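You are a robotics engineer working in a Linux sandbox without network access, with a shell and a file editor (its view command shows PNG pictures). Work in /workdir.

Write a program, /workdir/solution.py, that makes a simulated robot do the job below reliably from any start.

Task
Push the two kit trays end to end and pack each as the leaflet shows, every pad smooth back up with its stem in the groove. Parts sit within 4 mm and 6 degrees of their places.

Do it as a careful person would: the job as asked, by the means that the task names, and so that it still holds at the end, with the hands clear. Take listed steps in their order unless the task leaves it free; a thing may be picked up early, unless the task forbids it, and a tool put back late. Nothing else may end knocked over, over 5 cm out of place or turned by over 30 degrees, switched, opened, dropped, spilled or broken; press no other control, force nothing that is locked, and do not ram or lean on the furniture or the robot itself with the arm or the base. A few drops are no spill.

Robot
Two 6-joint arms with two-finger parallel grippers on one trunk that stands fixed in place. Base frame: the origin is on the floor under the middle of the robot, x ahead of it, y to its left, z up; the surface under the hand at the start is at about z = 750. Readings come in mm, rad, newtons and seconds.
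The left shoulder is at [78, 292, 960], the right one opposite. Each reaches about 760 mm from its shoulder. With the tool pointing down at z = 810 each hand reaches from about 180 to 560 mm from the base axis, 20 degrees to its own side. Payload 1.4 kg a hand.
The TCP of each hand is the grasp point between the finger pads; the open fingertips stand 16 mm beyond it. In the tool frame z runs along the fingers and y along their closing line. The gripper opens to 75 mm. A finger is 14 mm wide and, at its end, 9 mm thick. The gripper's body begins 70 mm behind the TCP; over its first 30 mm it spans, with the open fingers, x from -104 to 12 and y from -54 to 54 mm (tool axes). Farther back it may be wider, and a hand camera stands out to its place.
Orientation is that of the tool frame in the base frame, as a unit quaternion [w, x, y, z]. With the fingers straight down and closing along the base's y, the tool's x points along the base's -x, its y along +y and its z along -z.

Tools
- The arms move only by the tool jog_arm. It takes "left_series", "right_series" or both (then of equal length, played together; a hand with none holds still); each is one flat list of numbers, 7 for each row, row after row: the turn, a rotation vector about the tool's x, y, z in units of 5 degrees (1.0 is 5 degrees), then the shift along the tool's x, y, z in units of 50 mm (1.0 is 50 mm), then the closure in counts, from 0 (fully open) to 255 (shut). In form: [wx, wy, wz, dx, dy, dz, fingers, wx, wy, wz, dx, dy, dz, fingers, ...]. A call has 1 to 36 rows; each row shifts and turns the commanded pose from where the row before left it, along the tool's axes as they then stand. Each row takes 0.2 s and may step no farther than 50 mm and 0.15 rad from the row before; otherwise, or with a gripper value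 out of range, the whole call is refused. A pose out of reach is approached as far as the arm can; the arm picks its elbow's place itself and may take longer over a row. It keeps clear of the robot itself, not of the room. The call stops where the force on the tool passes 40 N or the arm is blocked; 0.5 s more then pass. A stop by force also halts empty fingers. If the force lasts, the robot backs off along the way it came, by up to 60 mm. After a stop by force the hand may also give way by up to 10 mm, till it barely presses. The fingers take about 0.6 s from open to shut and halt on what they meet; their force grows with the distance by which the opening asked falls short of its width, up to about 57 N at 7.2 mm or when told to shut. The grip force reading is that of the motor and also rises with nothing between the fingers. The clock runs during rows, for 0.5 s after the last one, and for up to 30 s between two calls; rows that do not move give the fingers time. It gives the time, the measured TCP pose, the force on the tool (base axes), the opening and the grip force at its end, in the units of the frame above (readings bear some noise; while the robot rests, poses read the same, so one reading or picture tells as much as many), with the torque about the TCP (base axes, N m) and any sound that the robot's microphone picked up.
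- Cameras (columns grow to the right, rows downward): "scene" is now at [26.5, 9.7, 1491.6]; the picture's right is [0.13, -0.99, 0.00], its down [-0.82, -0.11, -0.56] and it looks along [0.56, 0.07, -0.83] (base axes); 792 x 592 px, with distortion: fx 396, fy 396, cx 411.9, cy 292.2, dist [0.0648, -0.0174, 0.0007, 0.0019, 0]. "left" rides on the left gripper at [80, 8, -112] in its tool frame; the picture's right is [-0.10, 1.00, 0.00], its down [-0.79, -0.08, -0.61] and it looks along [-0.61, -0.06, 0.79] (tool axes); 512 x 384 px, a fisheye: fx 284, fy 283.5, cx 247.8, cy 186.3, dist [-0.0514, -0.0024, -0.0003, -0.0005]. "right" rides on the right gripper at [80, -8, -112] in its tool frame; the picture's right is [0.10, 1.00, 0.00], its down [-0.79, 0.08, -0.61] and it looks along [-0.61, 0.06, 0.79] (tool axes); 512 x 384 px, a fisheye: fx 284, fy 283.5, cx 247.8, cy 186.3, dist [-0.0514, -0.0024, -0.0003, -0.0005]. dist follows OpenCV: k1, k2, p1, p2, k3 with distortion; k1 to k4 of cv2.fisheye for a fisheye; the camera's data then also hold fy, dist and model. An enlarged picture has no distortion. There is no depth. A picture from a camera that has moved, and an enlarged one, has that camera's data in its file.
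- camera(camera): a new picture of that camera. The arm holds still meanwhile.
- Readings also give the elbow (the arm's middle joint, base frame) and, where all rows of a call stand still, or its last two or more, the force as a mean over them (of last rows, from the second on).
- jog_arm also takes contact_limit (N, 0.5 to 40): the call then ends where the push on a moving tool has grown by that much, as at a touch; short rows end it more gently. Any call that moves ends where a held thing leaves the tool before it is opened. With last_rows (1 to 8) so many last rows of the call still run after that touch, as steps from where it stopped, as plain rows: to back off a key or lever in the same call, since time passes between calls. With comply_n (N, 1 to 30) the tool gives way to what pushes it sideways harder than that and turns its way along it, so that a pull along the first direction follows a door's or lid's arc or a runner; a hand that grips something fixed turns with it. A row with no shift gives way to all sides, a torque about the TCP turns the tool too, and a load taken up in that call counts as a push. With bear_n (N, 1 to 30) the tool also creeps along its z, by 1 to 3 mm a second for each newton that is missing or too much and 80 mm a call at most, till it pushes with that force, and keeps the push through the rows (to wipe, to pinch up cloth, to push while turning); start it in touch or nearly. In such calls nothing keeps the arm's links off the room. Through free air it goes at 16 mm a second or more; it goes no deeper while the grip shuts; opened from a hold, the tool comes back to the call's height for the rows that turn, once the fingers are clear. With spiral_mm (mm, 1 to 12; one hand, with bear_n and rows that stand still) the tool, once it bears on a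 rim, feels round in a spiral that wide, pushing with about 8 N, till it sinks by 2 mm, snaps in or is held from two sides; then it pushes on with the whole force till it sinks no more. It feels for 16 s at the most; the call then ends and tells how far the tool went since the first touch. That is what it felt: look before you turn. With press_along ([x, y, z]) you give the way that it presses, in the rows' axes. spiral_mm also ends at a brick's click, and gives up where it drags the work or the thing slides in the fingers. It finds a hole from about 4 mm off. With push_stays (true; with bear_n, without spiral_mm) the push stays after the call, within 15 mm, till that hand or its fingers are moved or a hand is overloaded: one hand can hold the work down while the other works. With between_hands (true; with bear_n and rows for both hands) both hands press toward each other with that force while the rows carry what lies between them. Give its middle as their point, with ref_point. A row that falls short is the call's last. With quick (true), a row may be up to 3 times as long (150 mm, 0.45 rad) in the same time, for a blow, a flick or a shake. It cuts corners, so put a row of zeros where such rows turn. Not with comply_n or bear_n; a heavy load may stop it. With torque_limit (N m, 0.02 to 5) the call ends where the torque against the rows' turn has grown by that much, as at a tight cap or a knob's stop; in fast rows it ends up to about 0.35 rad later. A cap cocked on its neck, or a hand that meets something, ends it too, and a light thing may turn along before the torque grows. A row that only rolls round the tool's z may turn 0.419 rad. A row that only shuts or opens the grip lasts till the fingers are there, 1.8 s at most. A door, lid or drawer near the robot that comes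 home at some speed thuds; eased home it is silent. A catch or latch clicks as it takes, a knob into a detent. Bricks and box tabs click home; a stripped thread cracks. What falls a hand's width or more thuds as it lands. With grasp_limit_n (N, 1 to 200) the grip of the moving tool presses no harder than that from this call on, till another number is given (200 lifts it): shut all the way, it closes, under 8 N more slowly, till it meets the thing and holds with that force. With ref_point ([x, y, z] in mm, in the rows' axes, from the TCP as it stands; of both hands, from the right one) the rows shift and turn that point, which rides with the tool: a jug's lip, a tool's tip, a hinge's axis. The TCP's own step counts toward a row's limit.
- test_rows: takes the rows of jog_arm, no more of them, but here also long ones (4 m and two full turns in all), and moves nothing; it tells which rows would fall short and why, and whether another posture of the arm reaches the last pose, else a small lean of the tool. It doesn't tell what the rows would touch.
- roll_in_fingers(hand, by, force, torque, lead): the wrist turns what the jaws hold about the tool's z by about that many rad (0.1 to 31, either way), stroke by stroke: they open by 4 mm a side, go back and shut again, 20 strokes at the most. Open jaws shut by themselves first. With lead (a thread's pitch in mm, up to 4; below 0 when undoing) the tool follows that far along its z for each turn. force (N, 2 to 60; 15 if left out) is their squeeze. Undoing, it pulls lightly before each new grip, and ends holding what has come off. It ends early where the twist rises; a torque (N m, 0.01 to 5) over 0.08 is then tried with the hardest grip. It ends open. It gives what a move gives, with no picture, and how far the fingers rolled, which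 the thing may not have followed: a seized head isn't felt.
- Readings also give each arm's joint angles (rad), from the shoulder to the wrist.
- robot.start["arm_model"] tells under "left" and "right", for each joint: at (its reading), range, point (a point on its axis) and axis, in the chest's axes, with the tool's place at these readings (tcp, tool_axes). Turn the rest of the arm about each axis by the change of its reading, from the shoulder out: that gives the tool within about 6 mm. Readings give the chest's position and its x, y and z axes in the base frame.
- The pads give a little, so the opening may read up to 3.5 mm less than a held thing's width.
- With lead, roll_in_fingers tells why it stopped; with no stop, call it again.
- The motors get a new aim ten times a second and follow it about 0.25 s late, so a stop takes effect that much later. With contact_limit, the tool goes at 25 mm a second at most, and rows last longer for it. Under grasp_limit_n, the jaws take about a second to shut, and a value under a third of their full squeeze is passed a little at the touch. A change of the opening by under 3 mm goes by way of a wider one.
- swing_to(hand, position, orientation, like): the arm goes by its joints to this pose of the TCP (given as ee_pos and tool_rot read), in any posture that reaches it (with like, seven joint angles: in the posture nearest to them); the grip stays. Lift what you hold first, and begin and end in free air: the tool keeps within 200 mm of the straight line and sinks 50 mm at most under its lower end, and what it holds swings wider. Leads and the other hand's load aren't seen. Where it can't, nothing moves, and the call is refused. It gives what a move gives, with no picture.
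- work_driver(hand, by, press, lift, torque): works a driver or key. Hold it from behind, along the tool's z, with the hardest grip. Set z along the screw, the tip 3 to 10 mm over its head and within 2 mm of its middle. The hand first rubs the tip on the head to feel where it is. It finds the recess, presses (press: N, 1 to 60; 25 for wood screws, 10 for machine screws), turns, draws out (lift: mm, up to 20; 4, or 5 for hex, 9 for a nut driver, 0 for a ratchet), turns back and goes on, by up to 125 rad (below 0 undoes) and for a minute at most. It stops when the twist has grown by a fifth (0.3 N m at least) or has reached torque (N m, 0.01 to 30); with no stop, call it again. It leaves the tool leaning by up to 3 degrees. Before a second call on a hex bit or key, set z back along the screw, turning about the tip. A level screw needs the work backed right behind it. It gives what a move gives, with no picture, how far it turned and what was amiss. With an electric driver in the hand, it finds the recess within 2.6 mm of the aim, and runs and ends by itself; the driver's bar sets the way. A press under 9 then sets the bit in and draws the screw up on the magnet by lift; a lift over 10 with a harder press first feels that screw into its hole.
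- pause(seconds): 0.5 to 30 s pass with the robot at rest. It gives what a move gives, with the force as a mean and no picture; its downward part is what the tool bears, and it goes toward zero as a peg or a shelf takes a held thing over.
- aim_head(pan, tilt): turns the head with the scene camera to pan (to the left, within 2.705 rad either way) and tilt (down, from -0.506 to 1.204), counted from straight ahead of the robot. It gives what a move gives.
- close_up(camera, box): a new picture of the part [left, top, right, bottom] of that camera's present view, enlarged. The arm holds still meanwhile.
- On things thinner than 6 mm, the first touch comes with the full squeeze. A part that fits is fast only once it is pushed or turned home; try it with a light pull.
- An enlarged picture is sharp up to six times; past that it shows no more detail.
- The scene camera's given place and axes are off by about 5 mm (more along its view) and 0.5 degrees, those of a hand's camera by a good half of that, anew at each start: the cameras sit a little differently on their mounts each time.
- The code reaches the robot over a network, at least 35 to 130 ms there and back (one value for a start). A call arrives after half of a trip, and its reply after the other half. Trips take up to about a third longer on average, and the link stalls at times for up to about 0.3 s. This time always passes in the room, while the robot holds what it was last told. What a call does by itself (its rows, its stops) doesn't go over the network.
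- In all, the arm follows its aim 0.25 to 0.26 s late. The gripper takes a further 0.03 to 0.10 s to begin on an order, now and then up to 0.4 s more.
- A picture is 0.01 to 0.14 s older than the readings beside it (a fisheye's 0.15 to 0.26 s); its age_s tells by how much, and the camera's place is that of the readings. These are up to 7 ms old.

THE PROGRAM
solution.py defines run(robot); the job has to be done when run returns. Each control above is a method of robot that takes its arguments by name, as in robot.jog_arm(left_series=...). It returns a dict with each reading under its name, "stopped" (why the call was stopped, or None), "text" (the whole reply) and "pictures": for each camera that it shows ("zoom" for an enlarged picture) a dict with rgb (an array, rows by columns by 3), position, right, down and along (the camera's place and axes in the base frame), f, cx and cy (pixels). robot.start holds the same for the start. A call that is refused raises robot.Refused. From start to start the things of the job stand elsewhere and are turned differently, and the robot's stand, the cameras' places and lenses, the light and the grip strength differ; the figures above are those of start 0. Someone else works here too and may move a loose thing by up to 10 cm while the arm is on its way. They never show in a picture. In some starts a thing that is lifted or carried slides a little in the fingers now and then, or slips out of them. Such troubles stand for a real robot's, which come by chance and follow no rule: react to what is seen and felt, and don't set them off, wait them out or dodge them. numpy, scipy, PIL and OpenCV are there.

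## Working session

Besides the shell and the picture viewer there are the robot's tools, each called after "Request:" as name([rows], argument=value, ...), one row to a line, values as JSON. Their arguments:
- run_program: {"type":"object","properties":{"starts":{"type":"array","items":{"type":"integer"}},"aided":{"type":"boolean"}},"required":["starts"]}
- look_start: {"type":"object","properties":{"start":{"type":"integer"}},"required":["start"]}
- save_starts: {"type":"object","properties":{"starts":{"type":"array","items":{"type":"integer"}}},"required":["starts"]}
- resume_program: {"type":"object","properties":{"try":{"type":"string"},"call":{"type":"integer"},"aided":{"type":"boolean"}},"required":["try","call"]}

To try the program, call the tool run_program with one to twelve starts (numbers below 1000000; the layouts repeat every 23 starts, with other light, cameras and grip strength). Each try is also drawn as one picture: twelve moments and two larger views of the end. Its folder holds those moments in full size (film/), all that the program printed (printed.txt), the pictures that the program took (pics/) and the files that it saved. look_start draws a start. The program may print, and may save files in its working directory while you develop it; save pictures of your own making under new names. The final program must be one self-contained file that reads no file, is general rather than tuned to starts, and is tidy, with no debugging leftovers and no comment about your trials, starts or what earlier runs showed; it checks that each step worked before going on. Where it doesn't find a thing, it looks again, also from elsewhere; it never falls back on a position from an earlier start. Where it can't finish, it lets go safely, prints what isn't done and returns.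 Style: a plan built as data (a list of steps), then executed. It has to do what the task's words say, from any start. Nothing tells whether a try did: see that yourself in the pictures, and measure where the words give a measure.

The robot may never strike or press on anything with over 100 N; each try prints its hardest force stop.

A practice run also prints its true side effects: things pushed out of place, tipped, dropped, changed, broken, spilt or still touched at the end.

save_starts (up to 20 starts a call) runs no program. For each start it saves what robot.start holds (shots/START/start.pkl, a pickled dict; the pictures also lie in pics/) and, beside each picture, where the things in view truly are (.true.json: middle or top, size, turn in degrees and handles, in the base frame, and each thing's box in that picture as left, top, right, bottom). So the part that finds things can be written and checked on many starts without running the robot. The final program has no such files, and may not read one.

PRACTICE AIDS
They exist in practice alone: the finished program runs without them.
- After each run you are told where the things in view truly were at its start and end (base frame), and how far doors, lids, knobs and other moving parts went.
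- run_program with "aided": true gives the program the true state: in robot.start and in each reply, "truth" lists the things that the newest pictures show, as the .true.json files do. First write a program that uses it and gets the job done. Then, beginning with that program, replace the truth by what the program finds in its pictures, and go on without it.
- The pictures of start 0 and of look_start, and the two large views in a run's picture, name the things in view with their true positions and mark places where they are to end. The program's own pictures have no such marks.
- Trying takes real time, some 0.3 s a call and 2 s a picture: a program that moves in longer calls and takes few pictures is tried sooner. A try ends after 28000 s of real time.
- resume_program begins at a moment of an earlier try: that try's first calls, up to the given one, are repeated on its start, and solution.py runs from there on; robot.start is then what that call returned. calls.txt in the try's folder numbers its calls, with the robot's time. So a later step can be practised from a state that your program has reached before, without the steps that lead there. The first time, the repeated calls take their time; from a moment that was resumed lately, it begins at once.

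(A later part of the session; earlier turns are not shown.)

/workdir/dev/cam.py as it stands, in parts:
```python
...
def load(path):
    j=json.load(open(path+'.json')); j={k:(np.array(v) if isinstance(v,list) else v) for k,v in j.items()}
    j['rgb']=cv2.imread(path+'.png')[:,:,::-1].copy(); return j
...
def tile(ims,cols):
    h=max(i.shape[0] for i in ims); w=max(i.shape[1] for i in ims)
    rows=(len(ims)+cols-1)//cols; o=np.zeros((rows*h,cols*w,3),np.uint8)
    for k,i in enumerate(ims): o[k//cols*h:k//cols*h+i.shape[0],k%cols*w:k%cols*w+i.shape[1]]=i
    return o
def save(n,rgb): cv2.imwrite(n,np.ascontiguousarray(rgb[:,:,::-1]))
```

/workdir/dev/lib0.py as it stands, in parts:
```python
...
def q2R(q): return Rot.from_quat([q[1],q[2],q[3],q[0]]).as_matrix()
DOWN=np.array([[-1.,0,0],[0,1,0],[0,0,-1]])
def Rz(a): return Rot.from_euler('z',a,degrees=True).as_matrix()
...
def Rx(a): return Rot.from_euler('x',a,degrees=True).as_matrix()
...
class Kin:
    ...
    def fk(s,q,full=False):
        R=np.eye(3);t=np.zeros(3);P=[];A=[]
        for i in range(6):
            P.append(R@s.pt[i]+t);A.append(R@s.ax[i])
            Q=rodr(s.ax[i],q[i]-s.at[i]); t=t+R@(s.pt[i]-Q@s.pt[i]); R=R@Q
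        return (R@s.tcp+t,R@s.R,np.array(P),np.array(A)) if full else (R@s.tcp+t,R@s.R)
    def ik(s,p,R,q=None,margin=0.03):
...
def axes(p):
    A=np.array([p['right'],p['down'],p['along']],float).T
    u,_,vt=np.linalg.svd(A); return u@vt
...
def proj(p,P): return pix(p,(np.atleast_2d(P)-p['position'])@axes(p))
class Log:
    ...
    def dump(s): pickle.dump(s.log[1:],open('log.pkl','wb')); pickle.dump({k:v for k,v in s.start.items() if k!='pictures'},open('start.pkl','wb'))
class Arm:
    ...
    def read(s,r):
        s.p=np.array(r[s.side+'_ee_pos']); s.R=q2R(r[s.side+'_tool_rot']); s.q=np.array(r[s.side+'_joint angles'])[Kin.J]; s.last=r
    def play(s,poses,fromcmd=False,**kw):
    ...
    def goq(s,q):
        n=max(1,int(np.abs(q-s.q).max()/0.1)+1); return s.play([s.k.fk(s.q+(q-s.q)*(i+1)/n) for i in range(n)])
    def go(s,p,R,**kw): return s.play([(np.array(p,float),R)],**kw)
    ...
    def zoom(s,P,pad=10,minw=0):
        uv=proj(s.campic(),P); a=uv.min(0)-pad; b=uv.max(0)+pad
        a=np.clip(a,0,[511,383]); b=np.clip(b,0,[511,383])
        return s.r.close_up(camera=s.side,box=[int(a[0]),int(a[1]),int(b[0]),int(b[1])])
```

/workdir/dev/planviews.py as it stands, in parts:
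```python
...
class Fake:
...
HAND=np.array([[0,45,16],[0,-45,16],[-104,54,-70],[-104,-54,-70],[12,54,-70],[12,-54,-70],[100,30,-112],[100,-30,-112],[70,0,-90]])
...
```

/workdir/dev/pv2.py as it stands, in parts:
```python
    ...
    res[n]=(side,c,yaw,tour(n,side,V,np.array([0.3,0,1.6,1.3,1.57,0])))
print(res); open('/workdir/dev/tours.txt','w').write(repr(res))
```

View /workdir/v/a.png

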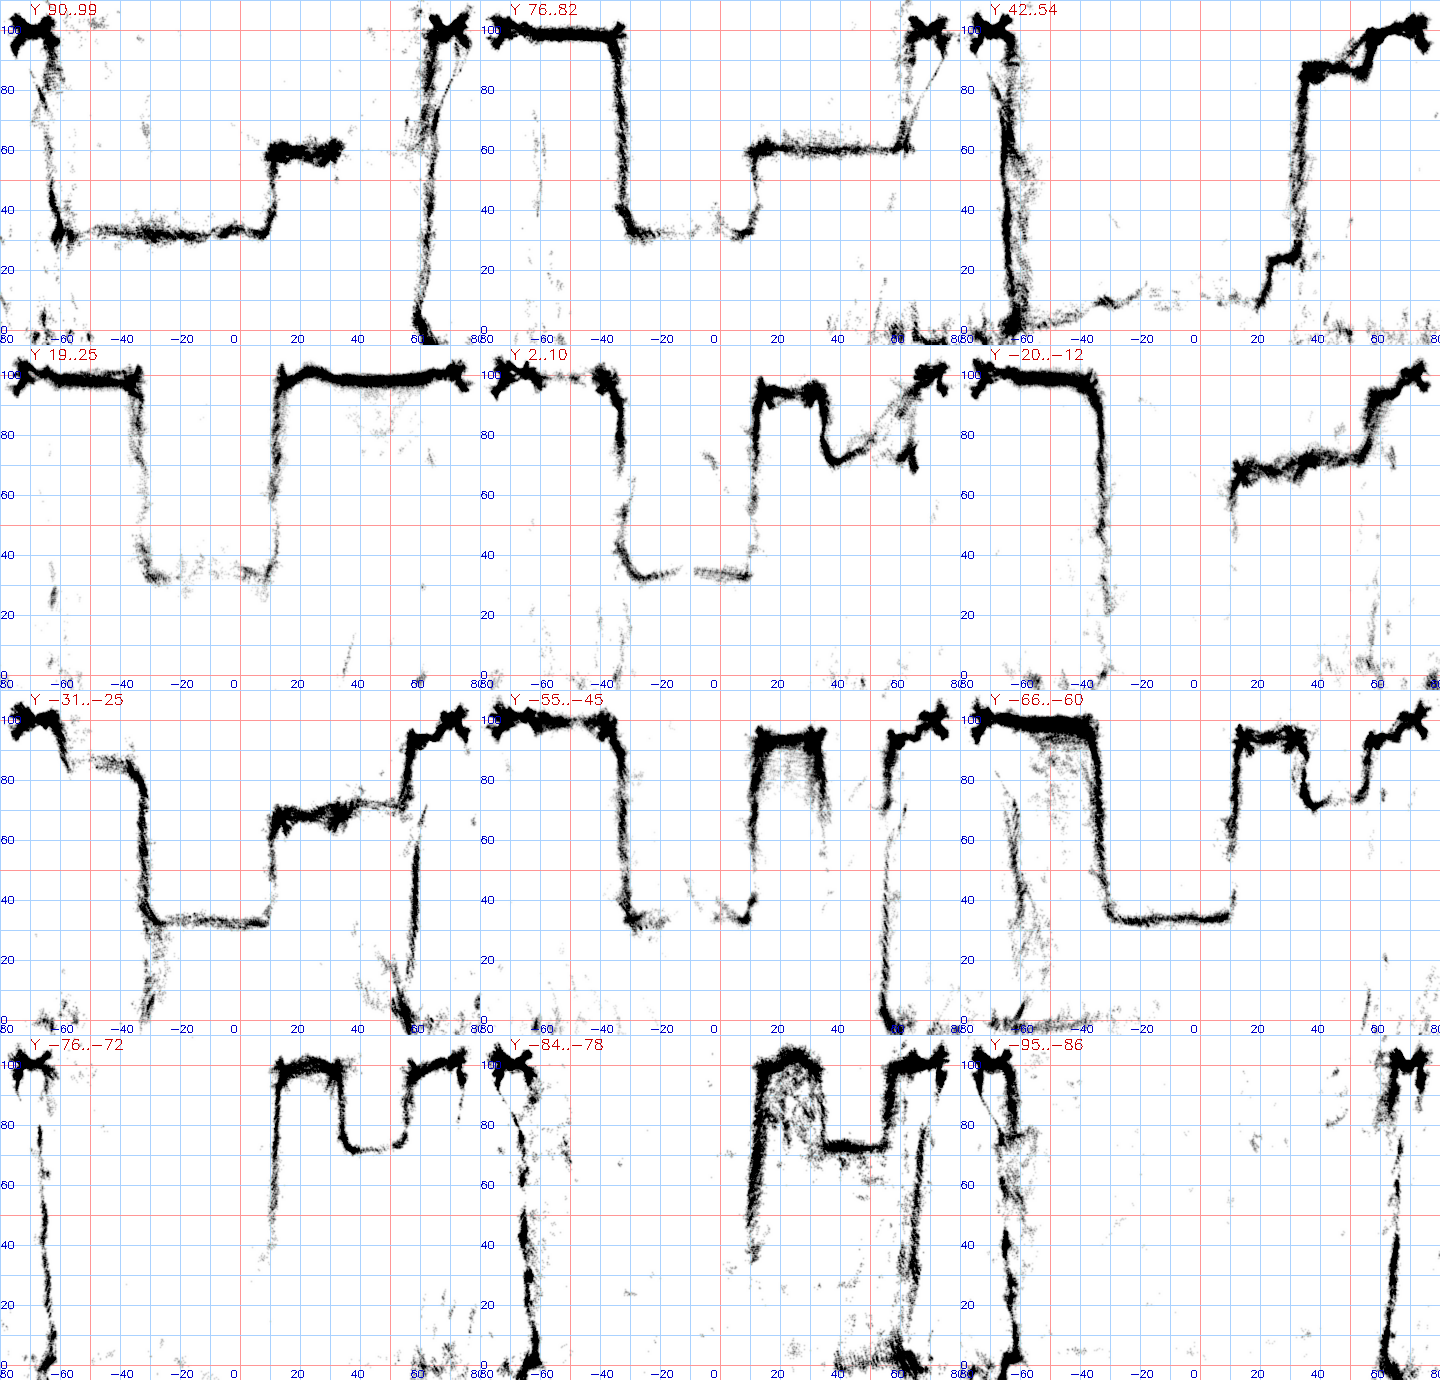

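View /workdir/v/b.png

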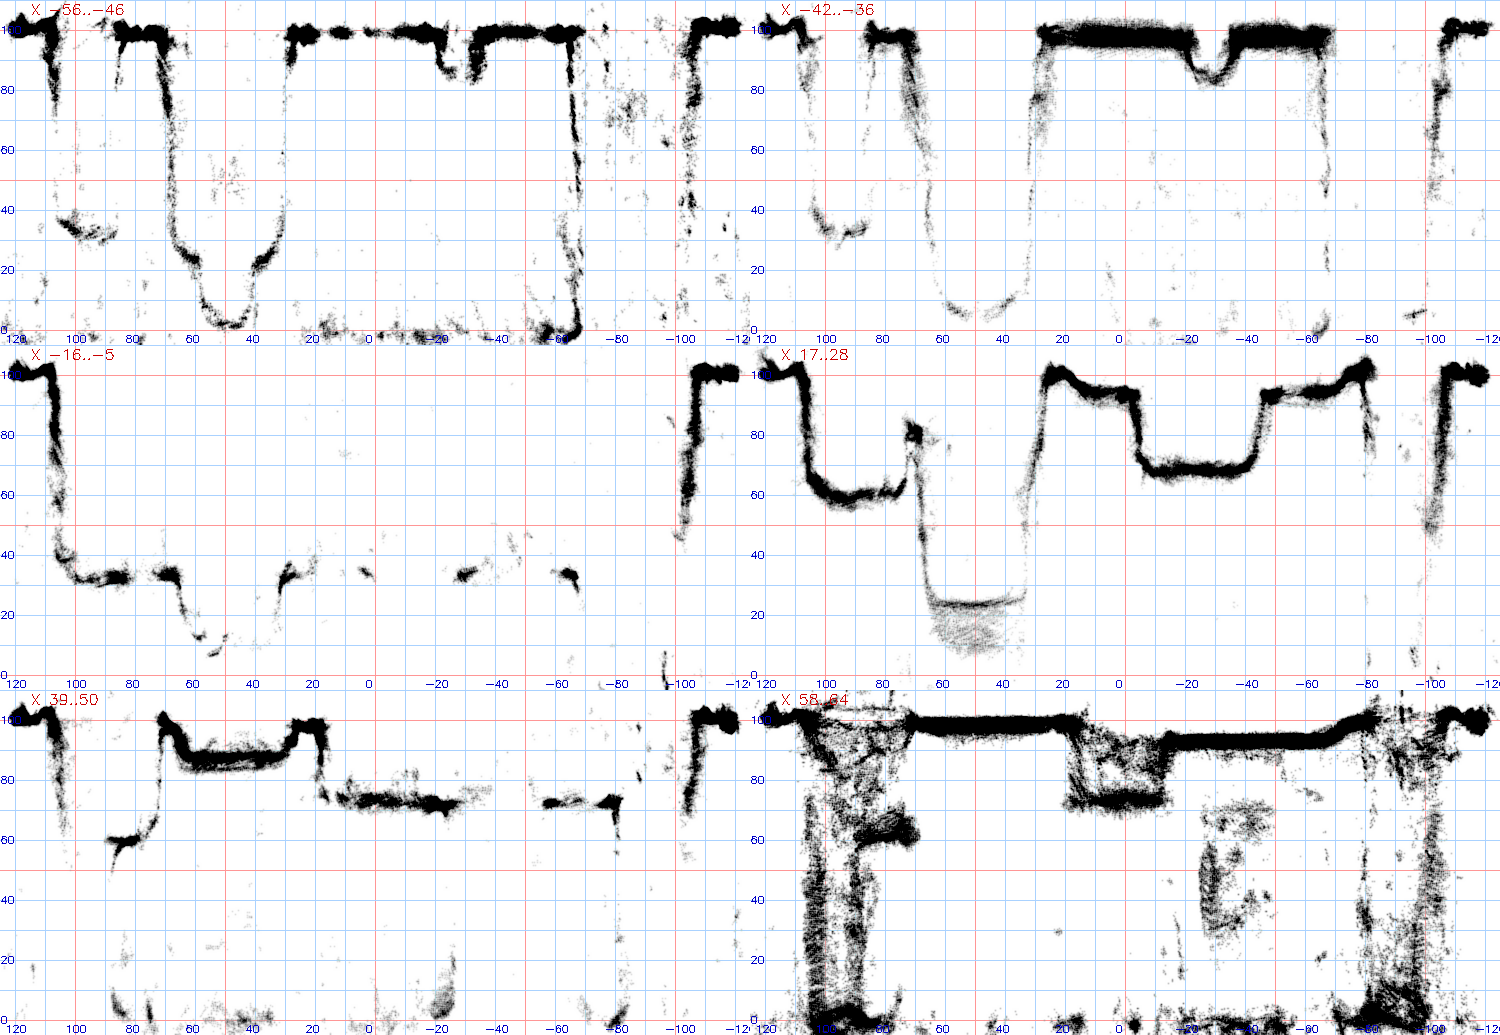

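```bash
cd /workdir
cat > dev/pv3.py <<'EOF'
from planviews import *
def look(a,c,dirs,dist,zmin,xmax):
    out=[]
    for d in dirs:
        d=np.array(d,float); d/=np.linalg.norm(d); best=None
        for roll in range(0,360,15):
          for up in (14,22):
            cam=c+d*dist; z=-d; x=np.cross(z,[.01,.02,1]); x/=np.linalg.norm(x); A=np.c_[x,np.cross(z,x),z]@Rz(roll)@Rx(-up)
            R=A@a.camR.T; p=cam-R@a.camp; H=p+HAND@R.T
            if H[:,2].min()<zmin or H[:,0].max()>xmax or R[2,2]>0.3: continue
            w=p+R@[-44,0,-166]; sg=1 if a.side=='right' else -1
            q,e=a.k.ik(p,R,[sg*np.arctan2(w[1]-a.k.pt[0][1],w[0]-60),.3,1.5,1,1.57,0],0.08)
            if e<1 and q[2]>.5 and (best is None or abs(q[5])<abs(best[5])): best=q
        print(d.round(2),None if best is None else best.round(2))
        if best is not None: out.append(best)
    return out
def tour(a,Q,home,zmin):
    left=list(Q); q=home; out=[]
    def ok(q0,q1):
        for t in np.linspace(0,1,20):
            p,R=a.k.fk(q0+(q1-q0)*t); H=p+HAND@R.T
            if H[:,2].min()<zmin or H[:,0].max()>590: return False
        return True
    while left:
        i=int(np.argmin([np.abs(x-q).max() for x in left])); x=left.pop(i)
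        if ok(q,x): out.append((1,x))
        elif ok(home,x): out+=[(0,home),(1,x)]
        else: print('skip'); continue
        q=x
    return [(f,[round(float(v),3) for v in x]) for f,x in out+[(0,home)]]
home=np.array([0,0,1.6,1.3,1.57,0]); T=[]
a=Arm(Fake(15),'right')
T.append(('right',tour(a,look(a,np.array([400,-402,765.]),[(-.3,0,1),(-1,0,.55),(-1,0,1),(-.2,-1,1),(-.2,1,1.1),(-.6,-1,.7),(-.7,.7,.8),(0,.3,1),(0,-.3,1)],260,880,580),home,875),[[328,-410,764],[378,-405,764],[484,-392,771]],55))
T.append(('right',tour(a,look(a,np.array([518,-96,804.]),[(-.4,0,1),(-1,0,.6),(-.3,-1,.5),(-.5,-.6,1),(-.7,.6,.7),(-.1,-1,.7)],280,885,580),home,875),[[518,-96,804]],100))
a=Arm(Fake(15),'left')
T.append(('left',tour(a,look(a,np.array([518,149,804.]),[(-.3,1,.5),(-.1,1,.7),(-.3,.3,1)],280,885,580),home,875),[[518,149,804]],100))
T.append(('left',tour(a,look(a,np.array([330,424,788.]),[(-.1,0,1),(-1,0,.55),(-.3,1,.55),(-.7,.7,.6),(-.5,-.7,1)],240,860,580),home,850),[[330,424,788],[280,418,788]],45))
open('/workdir/dev/tours.txt','w').write(repr(T))
EOF
cd dev; python3 pv3.py; cd ..; cat dev/lib0.py > solution.py; echo "TOURS=$(cat dev/tours.txt)" >> solution.py; cat >> solution.py <<'EOF'
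def run(robot):
    robot=Log(robot); s=robot.start
    A={h:Arm(robot,h) for h in('left','right')}
    A['left'].go([200,520,1020],DOWN); A['right'].go([200,-520,1020],DOWN)
    sc=s['pictures']['scene']
    def sz(c,h):
        uv=proj(sc,c)[0]; robot.close_up(camera='scene',box=[int(v) for v in np.r_[uv-[h,h*.75],uv+[h,h*.75]]])
    for c in ([305,-413,764],[406,-400,764],[510,-390,771],[330,424,788],[518,-96,804],[518,149,804]): sz(c,66)
    for side,T,C,h in TOURS:
        a=A[side]; a.goq(np.array([0,0,1.6,1.3,1.57,0]))
        for f,q in T:
            a.goq(np.array(q))
            if f:
                a.read(robot.pause(seconds=0.5)); robot.camera(camera=side)
                for c in C:
                    try: a.zoom(np.array(c)+np.array([[x,y,0] for x in(-h/2,h/2) for y in (-h,h)]),pad=22)
                    except robot.Refused as e: print(e)
        a.go([200,520 if side=='left' else -520,1020],DOWN)
    a=A['right']
    a.goq(np.array([0.5,0,1.6,1.3,1.57,0]))
    c=np.array([420,-100,1100.]); v=c-sc['position']; v/=np.linalg.norm(v)
    z=np.array([1,.5,0]); z=z-v*(z@v); z/=np.linalg.norm(z)
    for R in (np.c_[-v,np.cross(z,-v),z],np.c_[np.cross(v,z),v,z]):
        q,e=a.k.ik(c,R,a.q); print(q,e)
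        if e>1: R=R@Rz(180); q,e=a.k.ik(c,R,a.q*[1,1,1,1,1,0]); print(q,e)
        a.goq(q)
        for g in (0,170,255):
            a.g=g; a.play([(a.p,a.R)]*5); sz(a.p-a.R@[20,0,40],90); robot.camera(camera='right'); print(a.last['right_finger_gap'])
    robot.dump()
EOF
```

```text
[-0.29  0.    0.96] [-0.33  0.55  1.43  1.16  1.51 -0.05]
[-0.88  0.    0.48] None
[-0.71  0.    0.71] None
[-0.14 -0.7   0.7 ] None
[-0.13  0.67  0.73] None
[-0.44 -0.74  0.51] None
[-0.55  0.55  0.63] None
[0.   0.29 0.96] [-0.37  0.55  1.43  1.23  1.63  1.01]
[ 0.   -0.29  0.96] [-0.16  0.5   1.51  1.22  1.56 -1.35]
[-0.37  0.    0.93] [ 0.77  0.89  0.81  1.36  2.04 -0.72]
[-0.86  0.    0.51] [0.8  0.32 1.85 0.46 2.22 0.25]
[-0.26 -0.86  0.43] [-0.    0.46  1.64  0.73  0.77 -1.05]
[-0.39 -0.47  0.79] [ 0.33  0.54  1.24  1.02  1.38 -0.42]
[-0.6   0.52  0.6 ] [0.7  0.75 1.06 1.26 2.07 1.47]
[-0.08 -0.82  0.57] [ 0.11  0.7   1.16  1.15  1.04 -1.22]
[-0.26  0.86  0.43] [-0.13  0.51  1.55  0.91  0.74 -1.22]
[-0.08  0.82  0.57] [-0.    0.71  1.14  1.24  1.03 -1.35]
[-0.28  0.28  0.92] [ 0.43  0.78  0.88  1.39  1.73 -0.69]
[-0.1  0.   1. ] [-0.47  0.69  1.34  1.44  1.54  0.06]
[-0.88  0.    0.48] [-0.88 -0.47  2.7   0.34  0.98 -0.59]
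[-0.25  0.85  0.47] None
[-0.6   0.6   0.52] [-0.95  0.21  2.05  1.05  0.84 -1.68]
[-0.38 -0.53  0.76] [0.02 0.11 2.11 0.79 2.1  0.32]
```

Request:
run_program(starts=[15])

```text
start 15: the program ran to its end; ended at 123 s after 115 calls; force stops 0; side effects: none; picture: runs/008_start15/film.png
truly, at the start (base frame, mm): kit post middle [518.0, 149.0, 804.0], turned 0.0 degrees; kit link arm middle [281.0, -416.0, 764.0], turned -81.0 degrees; kit charging pad middle [330.0, 424.0, 788.0], turned -83.0 degrees; kit screw pouch middle [484.0, -392.0, 771.0], turned -83.0 degrees; kit cable bundle middle [378.0, -405.0, 764.0], turned -85.0 degrees; kit tray middle [360.0, -159.0, 801.0], turned -86.0 degrees; kit post middle [518.0, -96.0, 804.0], turned 0.0 degrees; kit link arm middle [328.0, -410.0, 764.0], turned -84.0 degrees; kit charging pad middle [474.0, 436.0, 788.0], turned -88.0 degrees; kit screw pouch middle [534.0, -387.0, 771.0], turned -83.0 degrees; kit cable bundle middle [434.0, -398.0, 764.0], turned -82.0 degrees; kit tray middle [338.0, 180.0, 801.0], turned -90.0 degrees; small parts board middle [400.0, -402.0, 759.0], turned -83.0 degrees; post rest middle [508.0, 25.0, 775.0], turned -90.0 degrees; pad rest middle [402.0, 430.0, 767.0], turned -86.0 degrees; leaflet middle [666.0, 44.0, 1017.0], turned -90.0 degrees
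truly, at the end (base frame, mm): kit post middle [518.0, 149.0, 804.0], turned 0.0 degrees; kit link arm middle [281.0, -416.0, 764.0], turned -81.0 degrees; kit charging pad middle [330.0, 424.0, 788.0], turned -83.0 degrees; kit tray middle [360.0, -159.0, 801.0], turned -86.0 degrees; kit post middle [518.0, -96.0, 804.0], turned 0.0 degrees; kit link arm middle [328.0, -410.0, 764.0], turned -84.0 degrees; kit charging pad middle [474.0, 436.0, 788.0], turned -88.0 degrees; kit tray middle [338.0, 180.0, 801.0], turned -90.0 degrees; leaflet middle [666.0, 44.0, 1017.0], turned -90.0 degrees; post rest middle [508.0, 25.0, 775.0], turned -90.0 degrees; pad rest middle [402.0, 430.0, 767.0], turned -86.0 degrees; small parts board middle [400.0, -402.0, 759.0], turned -83.0 degrees
[ 0.17522823  0.57245747  2.627861   -1.50589     0.77847459  2.02949   ] 212.44248361473822
[ 0.4082984   0.05314181  2.71327104 -1.50589     1.20112773 -0.49569296] 62.172184057891954
75.0
25.3
0.0
[ 0.48434025  0.37414164  2.85132881 -1.50589     1.29202448 -2.02949   ] 209.71244228755145
[ 0.20987924  0.20079998  2.59667353 -1.50589     1.03007158  1.18731857] 78.38209973226793
74.8
24.8
0.2
```

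```bash
cd /workdir; ls runs/008_start15/pics | grep png | tr '\n' ' ' | sed 's/.png//g'; python3 -c "
import sys,glob; sys.path.insert(0,'dev')
from cam import *
F=sorted(glob.glob('runs/008_start15/pics/*zoom.png')); G=sorted(glob.glob('runs/008_start15/pics/*right.png'))
ims=[load(f[:-4])['rgb'] for f in [F[-6],F[-4],F[-3],F[-1]]]
ims=[cv2.resize(i,None,fx=.65,fy=.65,interpolation=cv2.INTER_AREA) for i in ims]+[load(f[:-4])['rgb'] for f in G[-2:]]
save('v/a.png',tile(ims,3))
"
```

```text
000_left 000_right 000_scene 003_zoom 004_zoom 005_zoom 006_zoom 007_zoom 008_zoom 013_right 014_zoom 015_zoom 016_zoom 020_right 021_zoom 022_zoom 023_zoom 027_right 028_zoom 029_zoom 030_zoom 038_right 039_zoom 042_right 043_zoom 047_right 048_zoom 051_right 052_zoom 056_right 057_zoom 061_right 062_zoom 070_left 071_zoom 074_left 075_zoom 079_left 080_zoom 088_left 089_zoom 090_zoom 093_left 094_zoom 095_zoom 099_left 100_zoom 101_zoom 105_left 106_zoom 107_zoom 115_zoom 116_right 118_zoom 119_right 121_zoom 122_right 127_zoom 128_right 130_zoom 131_right 133_zoom 134_right 
```

View /workdir/v/a.png

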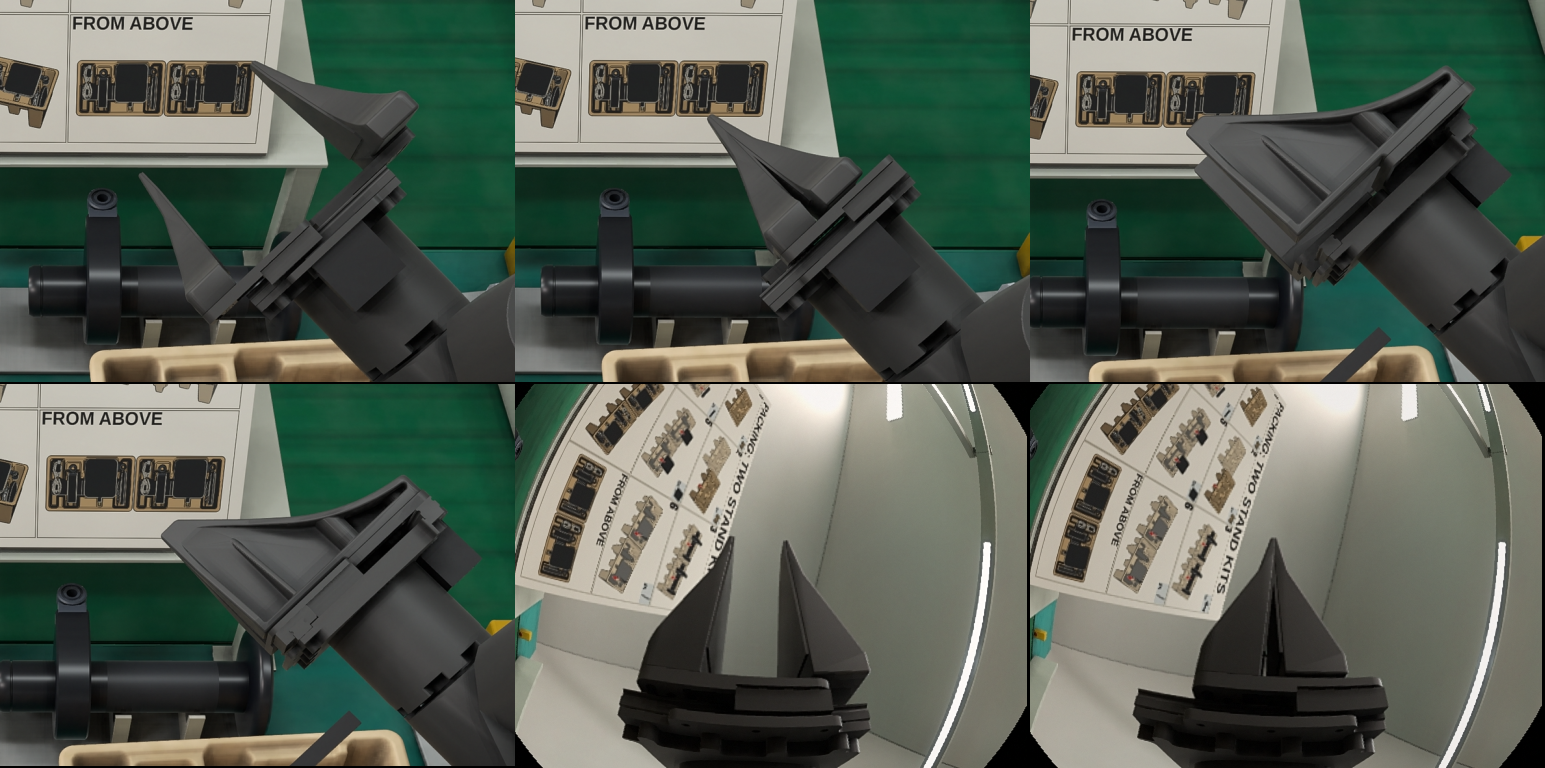

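```bash
cd /workdir; python3 -c "
import sys,glob; sys.path.insert(0,'dev')
from cam import *
from lib0 import q2R
L=pickle.load(open('runs/008_start15/log.pkl','rb'))
J=[r for n,k,r in L if n=='jog_arm'][-9:]
J=[r for n,k,r in L if n=='jog_arm' and len(k.get('right_series',[]))==35 and abs(k['right_series'][3])<1e-9][-6:]
ims=[];S=4
for f,r,ax,off in (('133',J[5],0,0),('115',J[0],1,0),('121',J[2],1,0)):
    p=load(f'runs/008_start15/pics/{f}_zoom'); R=q2R(r['right_tool_rot']); t=np.array(r['right_ee_pos'])
    U,Z=np.meshgrid(np.arange(-110,30,1/S) if ax==0 else np.arange(-70,70,1/S),np.arange(-100,30,1/S)); P=np.zeros(U.shape+(3,)); P[...,ax]=U; P[...,2]=Z
    uv=proj(p,P.reshape(-1,3)@R.T+t).astype('f4').reshape(*U.shape,2); im=(255*(cv2.remap(p['rgb'],uv[...,0],uv[...,1],cv2.INTER_LINEAR)/255.)**.6).astype('u1')
    for u in range(-110,71,10):
        for z in range(-100,31,10): cv2.circle(im,(int((u-U[0,0])*S),(z+100)*S),1,(255,0,0) if u==0 or z==0 else (0,255,255),-1)
    ims.append(im)
save('v/a.png',tile(ims,3))
ims=[load(f'runs/008_start15/pics/{f}_zoom')['rgb'] for f in ('021','022','023','028','029','030','048','071','094','095','101','107')]
save('v/b.png',tile([cv2.resize(i,(384,384),interpolation=cv2.INTER_AREA) for i in ims],4))
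"
```

```text
(no output)
```

View /workdir/v/a.png

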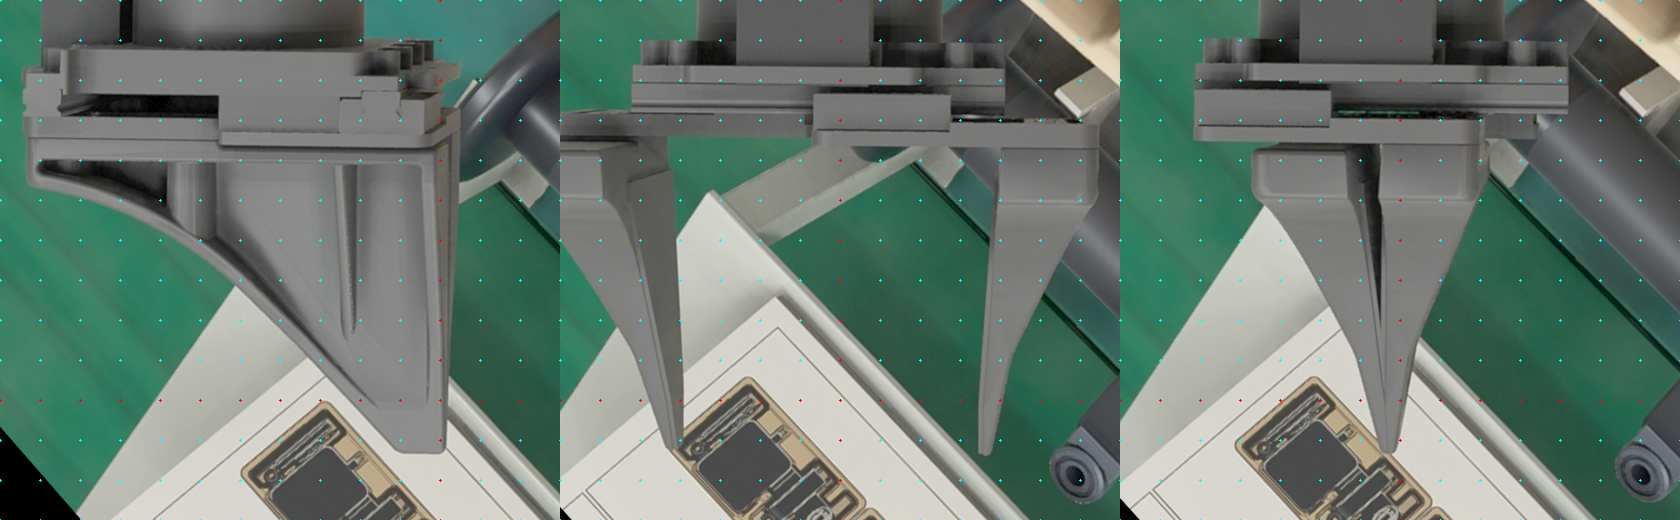

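View /workdir/v/b.png

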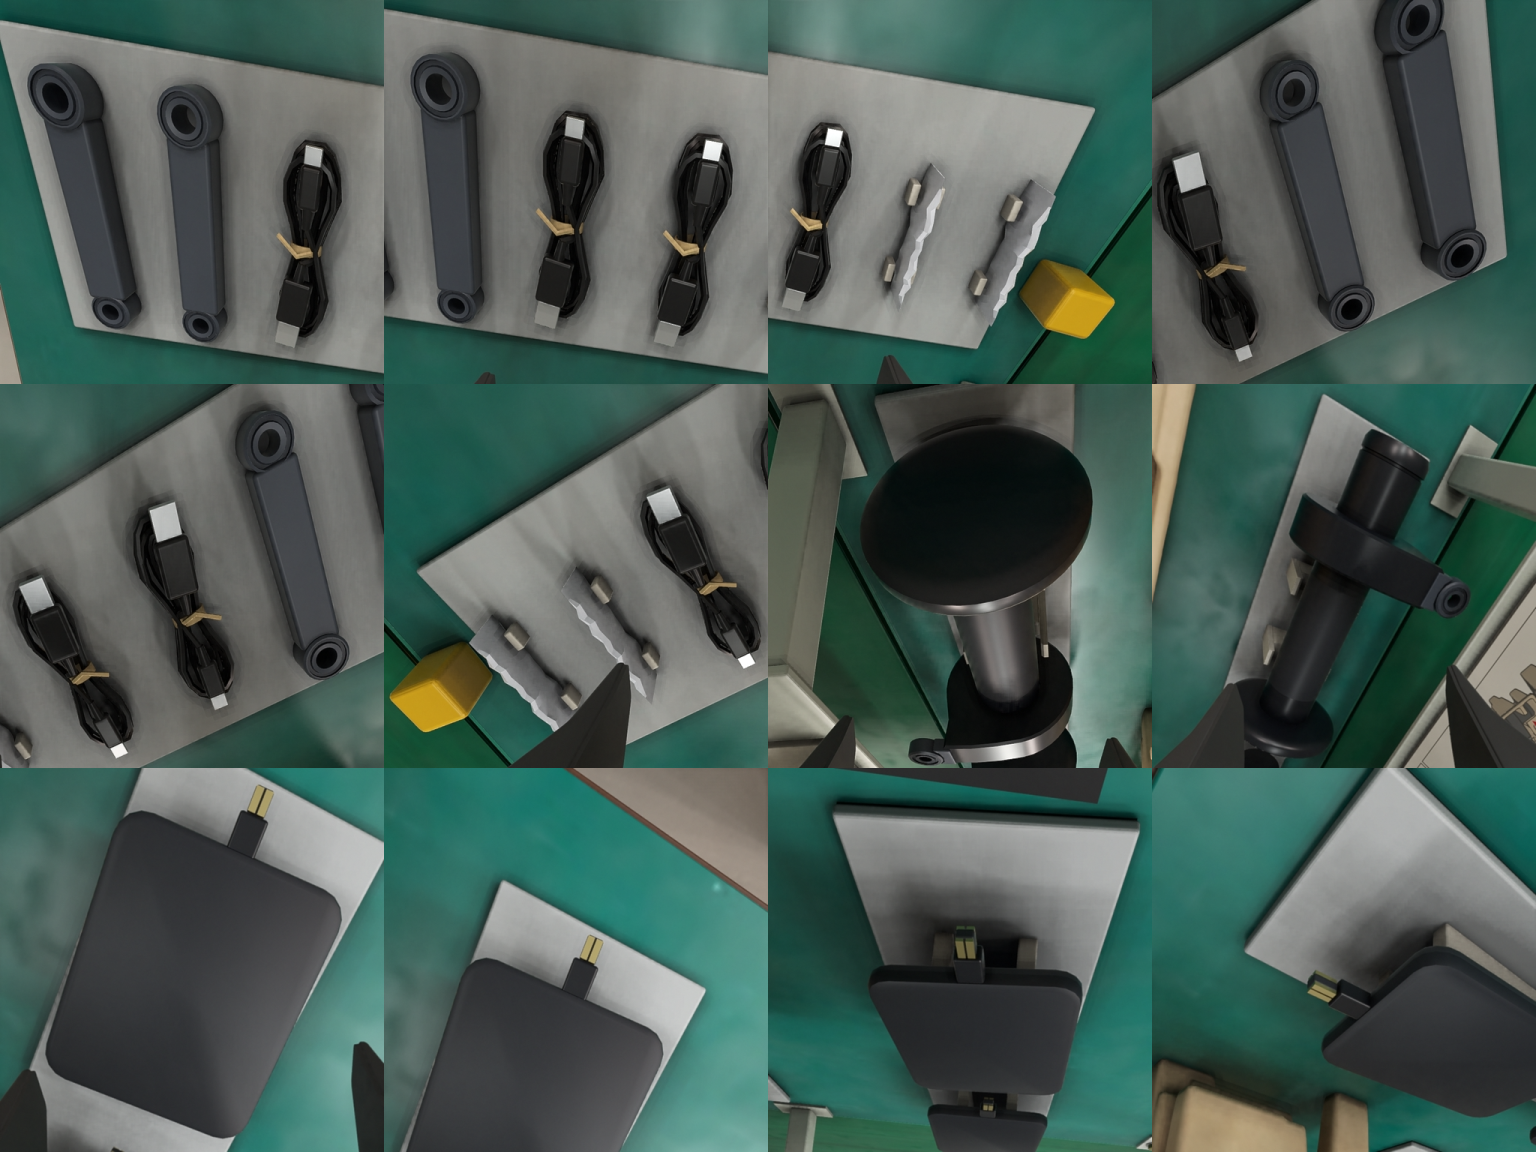

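```bash
cd /workdir
cat > dev/kerr.py <<'EOF'
from fit0 import *
from lib0 import Kin,q2R
from scipy.optimize import least_squares
W=pickle.load(open('/workdir/dev/views1.pkl','rb'))
for run,n,side,c,yaw in (('005_start15',15,'right',[360,-159,750],4),('005_start14',14,'left',[401,154,750],180)):
    st=pickle.load(open(f'/workdir/shots/{n}/start.pkl','rb')); k=Kin(st,side); L=pickle.load(open(f'/workdir/runs/{run}/log.pkl','rb'))
    D=[];prev=None;last=None
    for nm,kw,r in L:
        if nm=='jog_arm' and side+'_series' in kw: prev=last
        if nm in('pause','jog_arm'): last=np.array(r[side+'_joint angles'])[Kin.J]; rd=r
        if nm=='close_up' and kw['camera']==side: D.append((last,np.sign(last-prev),rd,r['pictures']['zoom']))
    Ws=[w for w in W if run in w['f']]; D=D[:len(Ws)]
    def tau(q):
        p,R,P,A=k.fk(q,True); M=[(0.9,(P[1]+P[2])/2,2),(0.9,(P[2]+P[3])/2,3),(.4,P[3],3),(.4,P[4],4),(.9,p+R@[-35,0,-100],6)]
        return np.array([sum(m*9.81e-3*np.cross(c-P[j],[0,0,-1])@A[j] for m,c,u in M if j<u) for j in range(6)])
    def res(x,mode):
        out=[]
        for (q,sg,rd,z),w in zip(D,Ws):
            p0,R0=k.fk(q); cR=R0.T@axes(z); cp=R0.T@(z['position']-p0)
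            qq=q+x[:6]+(x[6:12]*tau(q) if mode>0 else 0)+(x[12:18]*sg if mode>1 else 0)
            p,R=k.fk(qq); A=R@cR@Rot.from_rotvec(x[18:21]).as_matrix(); pos=p+R@(cp+x[21:24])
            Rt=Rz(yaw+x[27]); o=np.array(c)+x[24:27]+[0,0,1]
            Rm=A.T@Rt; tm=A.T@(o-pos); m=np.array([0,0,100])
            out.append(np.r_[((Rm@m+tm)-(w['R']@m+w['t']))/1.0,np.degrees(Rot.from_matrix(Rm@w['R'].T).as_rotvec())/.3])
        return np.r_[np.ravel(out),x[:6]/.05,x[6:12]/.01,x[12:18]/.02,x[18:21]/.005,x[21:24]/2.5,x[24:27]/.5,x[27]/.4]
    for mode in (0,1,2):
        s=least_squares(res,np.zeros(28),args=(mode,),x_scale=np.r_[[.01]*21,[1]*7],loss='soft_l1'); r=s.fun[:6*len(D)].reshape(-1,6)*[1,1,1,.3,.3,.3]; x=s.x
        print(run,mode,'rms',np.sqrt((r**2).mean(0)),'\n  off',np.degrees(x[:6]),'comp',np.degrees(x[6:12]),'back',np.degrees(x[12:18]),'\n  cam',np.degrees(x[18:21]),x[21:])
    print(tau(D[0][0]))
EOF
cd dev; python3 kerr.py
```

```text
005_start15 0 rms [0.65 0.87 0.65 0.13 0.12 0.22] 
  off [ 0.24 -0.59  1.09 -0.87  0.6   2.39] comp [ 0. -0. -0.  0.  0.  0.] back [ 0.  0. -0.  0.  0.  0.] 
  cam [-0.03  0.13  0.06] [ 0.22  1.8   1.24  0.56  0.22  0.35 -0.08]
005_start15 1 rms [0.4  0.57 0.38 0.14 0.12 0.21] 
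  off [ 0.2  -1.12  1.72 -1.15  0.58  2.27] comp [ 0.    0.08 -0.08  0.5  -0.08  0.  ] back [ 0. -0.  0.  0. -0.  0.] 
  cam [-0.02  0.17  0.09] [0.12 1.94 1.09 0.23 0.1  0.1  0.  ]
005_start15 2 rms [0.39 0.58 0.34 0.14 0.1  0.16] 
  off [ 0.24 -1.01  1.71 -1.17  0.6   2.3 ] comp [ 0.    0.08 -0.08  0.45 -0.09  0.  ] back [-0.12 -0.04 -0.02 -0.02 -0.06  0.01] 
  cam [-0.03  0.16  0.09] [ 0.33  1.81  0.69  0.23  0.11  0.13 -0.02]
[ 0.    5.57  5.6   0.39  0.1  -0.02]
005_start14 0 rms [1.39 1.21 1.6  0.26 0.24 0.23] 
  off [ 0.25 -1.11  1.46 -4.23 -0.59 -3.64] comp [ 0. -0.  0. -0. -0. -0.] back [-0. -0.  0. -0.  0.  0.] 
  cam [-0.05  0.01  0.  ] [-1.23  0.87 -2.99 10.55 -0.12 -0.04 -0.9 ]
005_start14 1 rms [1.34 0.81 1.61 0.35 0.25 0.28] 
  off [ 0.57 -2.45  3.31 -4.84 -0.57 -3.63] comp [ 0.    0.15 -0.13  0.23 -0.1  -0.  ] back [-0. -0.  0.  0.  0.  0.] 
  cam [-0.03  0.01 -0.01] [-1.24  1.39 -6.2   6.55 -0.11  0.04 -1.19]
005_start14 2 rms [1.03 0.84 1.71 0.32 0.24 0.26] 
  off [ 0.88 -3.33  3.9  -5.17 -0.53 -3.4 ] comp [ 0.    0.23 -0.08 -0.01  0.17  0.  ] back [-0.12 -0.55 -0.65 -0.52  0.02 -0.05] 
  cam [-0.07  0.02 -0.01] [-0.89  1.74 -8.92  3.13 -0.11  0.14 -1.26]
[ 0.    3.87  6.    0.78  0.03 -0.01]
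```

```bash
cd /workdir; cat dev/lib0.py > solution.py; cat >> solution.py <<'EOF'
def run(robot):
    np.set_printoptions(precision=1,suppress=True,linewidth=200)
    robot=Log(robot); s=robot.start
    a=Arm(robot,'right')
    def show(tag):
        print(tag,'err',a.p-a.cp,np.degrees(Rot.from_matrix(a.R@a.cR.T).as_rotvec()),'F',a.last['right_force'],'t',a.last['time_s'])
    def go(p,R,n=0,**k): a.play([(np.array(p,float),R)]*(1+n),fromcmd=True,**k)
    P=np.array([380,-200,930.])
    go(P,DOWN); show('big')
    for i in range(3): a.read(robot.pause(seconds=1)); show('pause')
    go(P,DOWN,5); show('zero rows')
    for d in ([1,0,0],[0,1,0],[0,0,-1]):
        for k in (2,4,6,8,10,8,6,4,2,0):
            go(P+k*np.array(d),DOWN); show(f'{d} {k}')
    for k in range(3):
        go(P+[0,0,60],DOWN); show('up'); go(P,DOWN,step=10); show('down')
    for tgt in ([420,-100,900],[300,-350,880],[450,-250,900]):
        go(tgt,DOWN); 
        for i in range(5):
            e=np.array(tgt)-a.p; r=Rot.from_matrix(DOWN@a.R.T).as_rotvec(); print('  servo',e,np.degrees(r),a.cp-tgt)
            go(a.cp+e,Rot.from_rotvec(r).as_matrix()@a.cR)
    robot.dump()
EOF
```

```text
(no output)
```

Request:
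run_program(starts=[15], aided=true)

```text
start 15: the program ran to its end; ended at 56 s after 59 calls; force stops 0; side effects: none; picture: runs/009_start15/film.png
truly, at the start (base frame, mm): kit post middle [518.0, 149.0, 804.0], turned 0.0 degrees; kit link arm middle [281.0, -416.0, 764.0], turned -81.0 degrees; kit charging pad middle [330.0, 424.0, 788.0], turned -83.0 degrees; kit screw pouch middle [484.0, -392.0, 771.0], turned -83.0 degrees; kit cable bundle middle [378.0, -405.0, 764.0], turned -85.0 degrees; kit tray middle [360.0, -159.0, 801.0], turned -86.0 degrees; kit post middle [518.0, -96.0, 804.0], turned 0.0 degrees; kit link arm middle [328.0, -410.0, 764.0], turned -84.0 degrees; kit charging pad middle [474.0, 436.0, 788.0], turned -88.0 degrees; kit screw pouch middle [534.0, -387.0, 771.0], turned -83.0 degrees; kit cable bundle middle [434.0, -398.0, 764.0], turned -82.0 degrees; kit tray middle [338.0, 180.0, 801.0], turned -90.0 degrees; small parts board middle [400.0, -402.0, 759.0], turned -83.0 degrees; post rest middle [508.0, 25.0, 775.0], turned -90.0 degrees; pad rest middle [402.0, 430.0, 767.0], turned -86.0 degrees; leaflet middle [666.0, 44.0, 1017.0], turned -90.0 degrees
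truly, at the end (base frame, mm): kit post middle [518.0, 149.0, 804.0], turned 0.0 degrees; kit link arm middle [281.0, -416.0, 764.0], turned -81.0 degrees; kit charging pad middle [330.0, 424.0, 788.0], turned -83.0 degrees; kit screw pouch middle [484.0, -392.0, 771.0], turned -83.0 degrees; kit cable bundle middle [378.0, -405.0, 764.0], turned -85.0 degrees; kit tray middle [360.0, -159.0, 801.0], turned -86.0 degrees; kit post middle [518.0, -96.0, 804.0], turned 0.0 degrees; kit link arm middle [328.0, -410.0, 764.0], turned -84.0 degrees; kit charging pad middle [474.0, 436.0, 788.0], turned -88.0 degrees; kit screw pouch middle [534.0, -387.0, 771.0], turned -83.0 degrees; kit cable bundle middle [434.0, -398.0, 764.0], turned -82.0 degrees; kit tray middle [338.0, 180.0, 801.0], turned -90.0 degrees; small parts board middle [400.0, -402.0, 759.0], turned -83.0 degrees; post rest middle [508.0, 25.0, 775.0], turned -90.0 degrees; leaflet middle [666.0, 44.0, 1017.0], turned -90.0 degrees; pad rest middle [402.0, 430.0, 767.0], turned -86.0 degrees
 0.5] t 19.2
[0, 1, 0] 10 err [-1.7 -1.7 -1.9] [-0.1  0.7  0.1] F [0.2, -1.1, 0.2] t 20.0
[0, 1, 0] 8 err [-1.5 -0.2 -1.9] [-0.1  0.7  0.1] F [0.3, -0.5, -0.5] t 20.8
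[0, 1, 0] 6 err [-1.   0.8 -1.8] [-0.1  0.7  0. ] F [0.9, 0.5, -0.3] t 21.5
[0, 1, 0] 4 err [-0.9  2.3 -1.9] [-0.1  0.6  0. ] F [1.8, 1.4, 1.6] t 22.3
[0, 1, 0] 2 err [ 0.   1.5 -1.9] [-0.1  0.7  0. ] F [0.9, 0.4, -0.5] t 23.1
[0, 1, 0] 0 err [ 0.3  1.6 -1.6] [-0.1  0.6  0. ] F [5.8, 1.3, 1.3] t 23.8
[0, 0, -1] 2 err [ 0.5  1.8 -1.2] [-0.1  0.6  0. ] F [3.9, 1.3, 0.7] t 24.6
[0, 0, -1] 4 err [ 0.2  1.5 -1. ] [-0.1  0.6  0. ] F [4.6, 2.2, 1.0] t 25.4
[0, 0, -1] 6 err [-0.3  1.4 -1.2] [-0.1  0.6  0. ] F [3.5, 0.9, 0.7] t 26.1
[0, 0, -1] 8 err [-0.1  1.1 -0.3] [-0.1  0.5  0. ] F [3.4, 0.9, 1.1] t 26.9
[0, 0, -1] 10 err [ 0.   1.3 -0.3] [-0.1  0.5  0. ] F [3.7, 0.8, 0.0] t 27.7
[0, 0, -1] 8 err [-0.2  1.3 -2.2] [-0.1  0.5  0. ] F [2.2, 1.4, -0.8] t 28.4
[0, 0, -1] 6 err [-0.5  0.9 -4.1] [-0.1  0.6 -0.1] F [-2.5, 0.7, -2.2] t 29.2
[0, 0, -1] 4 err [-2.1  0.5 -5.3] [-0.2  0.9 -0.1] F [-0.7, 0.3, -2.3] t 30.0
[0, 0, -1] 2 err [-1.7  0.5 -5.3] [-0.2  0.9 -0.1] F [-2.6, -0.6, -3.2] t 30.8
[0, 0, -1] 0 err [-1.9  0.5 -6.6] [-0.2  1.  -0.1] F [-1.1, 1.8, -1.6] t 31.5
up err [-1.4  1.1 -6.6] [-0.2  1.   0. ] F [-0.1, -0.3, -1.7] t 32.5
down err [1.2 1.3 1.4] [ 0.  -0.  -0.1] F [2.1, 0.2, 1.3] t 34.3
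up err [-1.4  0.8 -5.2] [-0.2  0.8  0. ] F [-4.2, -1.7, -2.6] t 35.2
down err [0.  0.9 0.6] [-0.   0.2  0. ] F [2.4, 0.9, 1.3] t 37.0
up err [-1.2  0.1 -3.5] [-0.2  0.7 -0.1] F [-5.1, -0.5, -2.8] t 38.0
down err [0.7 0.9 1.6] [-0.   0.1  0. ] F [2.7, 1.2, 1.9] t 39.7
  servo [ 1.3  1.9 -3.5] [-0.3  0.2 -0.1] [0. 0. 0.]
  servo [ 0.  -0.5 -0.1] [-0.2  0.  -0.1] [ 1.3  1.9 -3.5]
  servo [-1.6 -0.7  0.2] [-0.1  0.   0.2] [ 1.3  1.4 -3.6]
  servo [-0.5 -0.6  1.5] [ 0.  -0.2  0.2] [-0.3  0.7 -3.4]
  servo [-0.5 -0.4  1.3] [ 0.1 -0.1  0. ] [-0.8  0.1 -1.9]
  servo [-1.5  0.5  1.1] [ 0.2 -0.7  0.1] [0. 0. 0.]
  servo [ 0.8  0.5 -0.4] [ 0.1 -0.2 -0.1] [-1.5  0.5  1.1]
  servo [0.8 0.1 0.4] [-0.2  0.2 -0.1] [-0.7  1.   0.7]
  servo [ 0.5 -0.6  0.5] [-0.1  0.1 -0.2] [0.1 1.1 1.1]
  servo [ 0.7 -0.2  0.4] [-0.1  0.1  0.1] [0.6 0.5 1.6]
  servo [ 1.9  2.7 -2.8] [-0.3  0.5 -0.1] [0. 0. 0.]
  servo [-1.2 -0.5  0.8] [-0.2 -0.2 -0.2] [ 1.9  2.7 -2.8]
  servo [-1.7 -0.7  0.7] [-0.1  0.   0.2] [ 0.7  2.2 -2. ]
  servo [ 0.9 -0.6  3.3] [ 0.2 -0.6  0.2] [-1.   1.5 -1.3]
  servo [ 0.7 -0.1  2.9] [ 0.5 -0.5  0.1] [-0.1  0.9  2. ]
```

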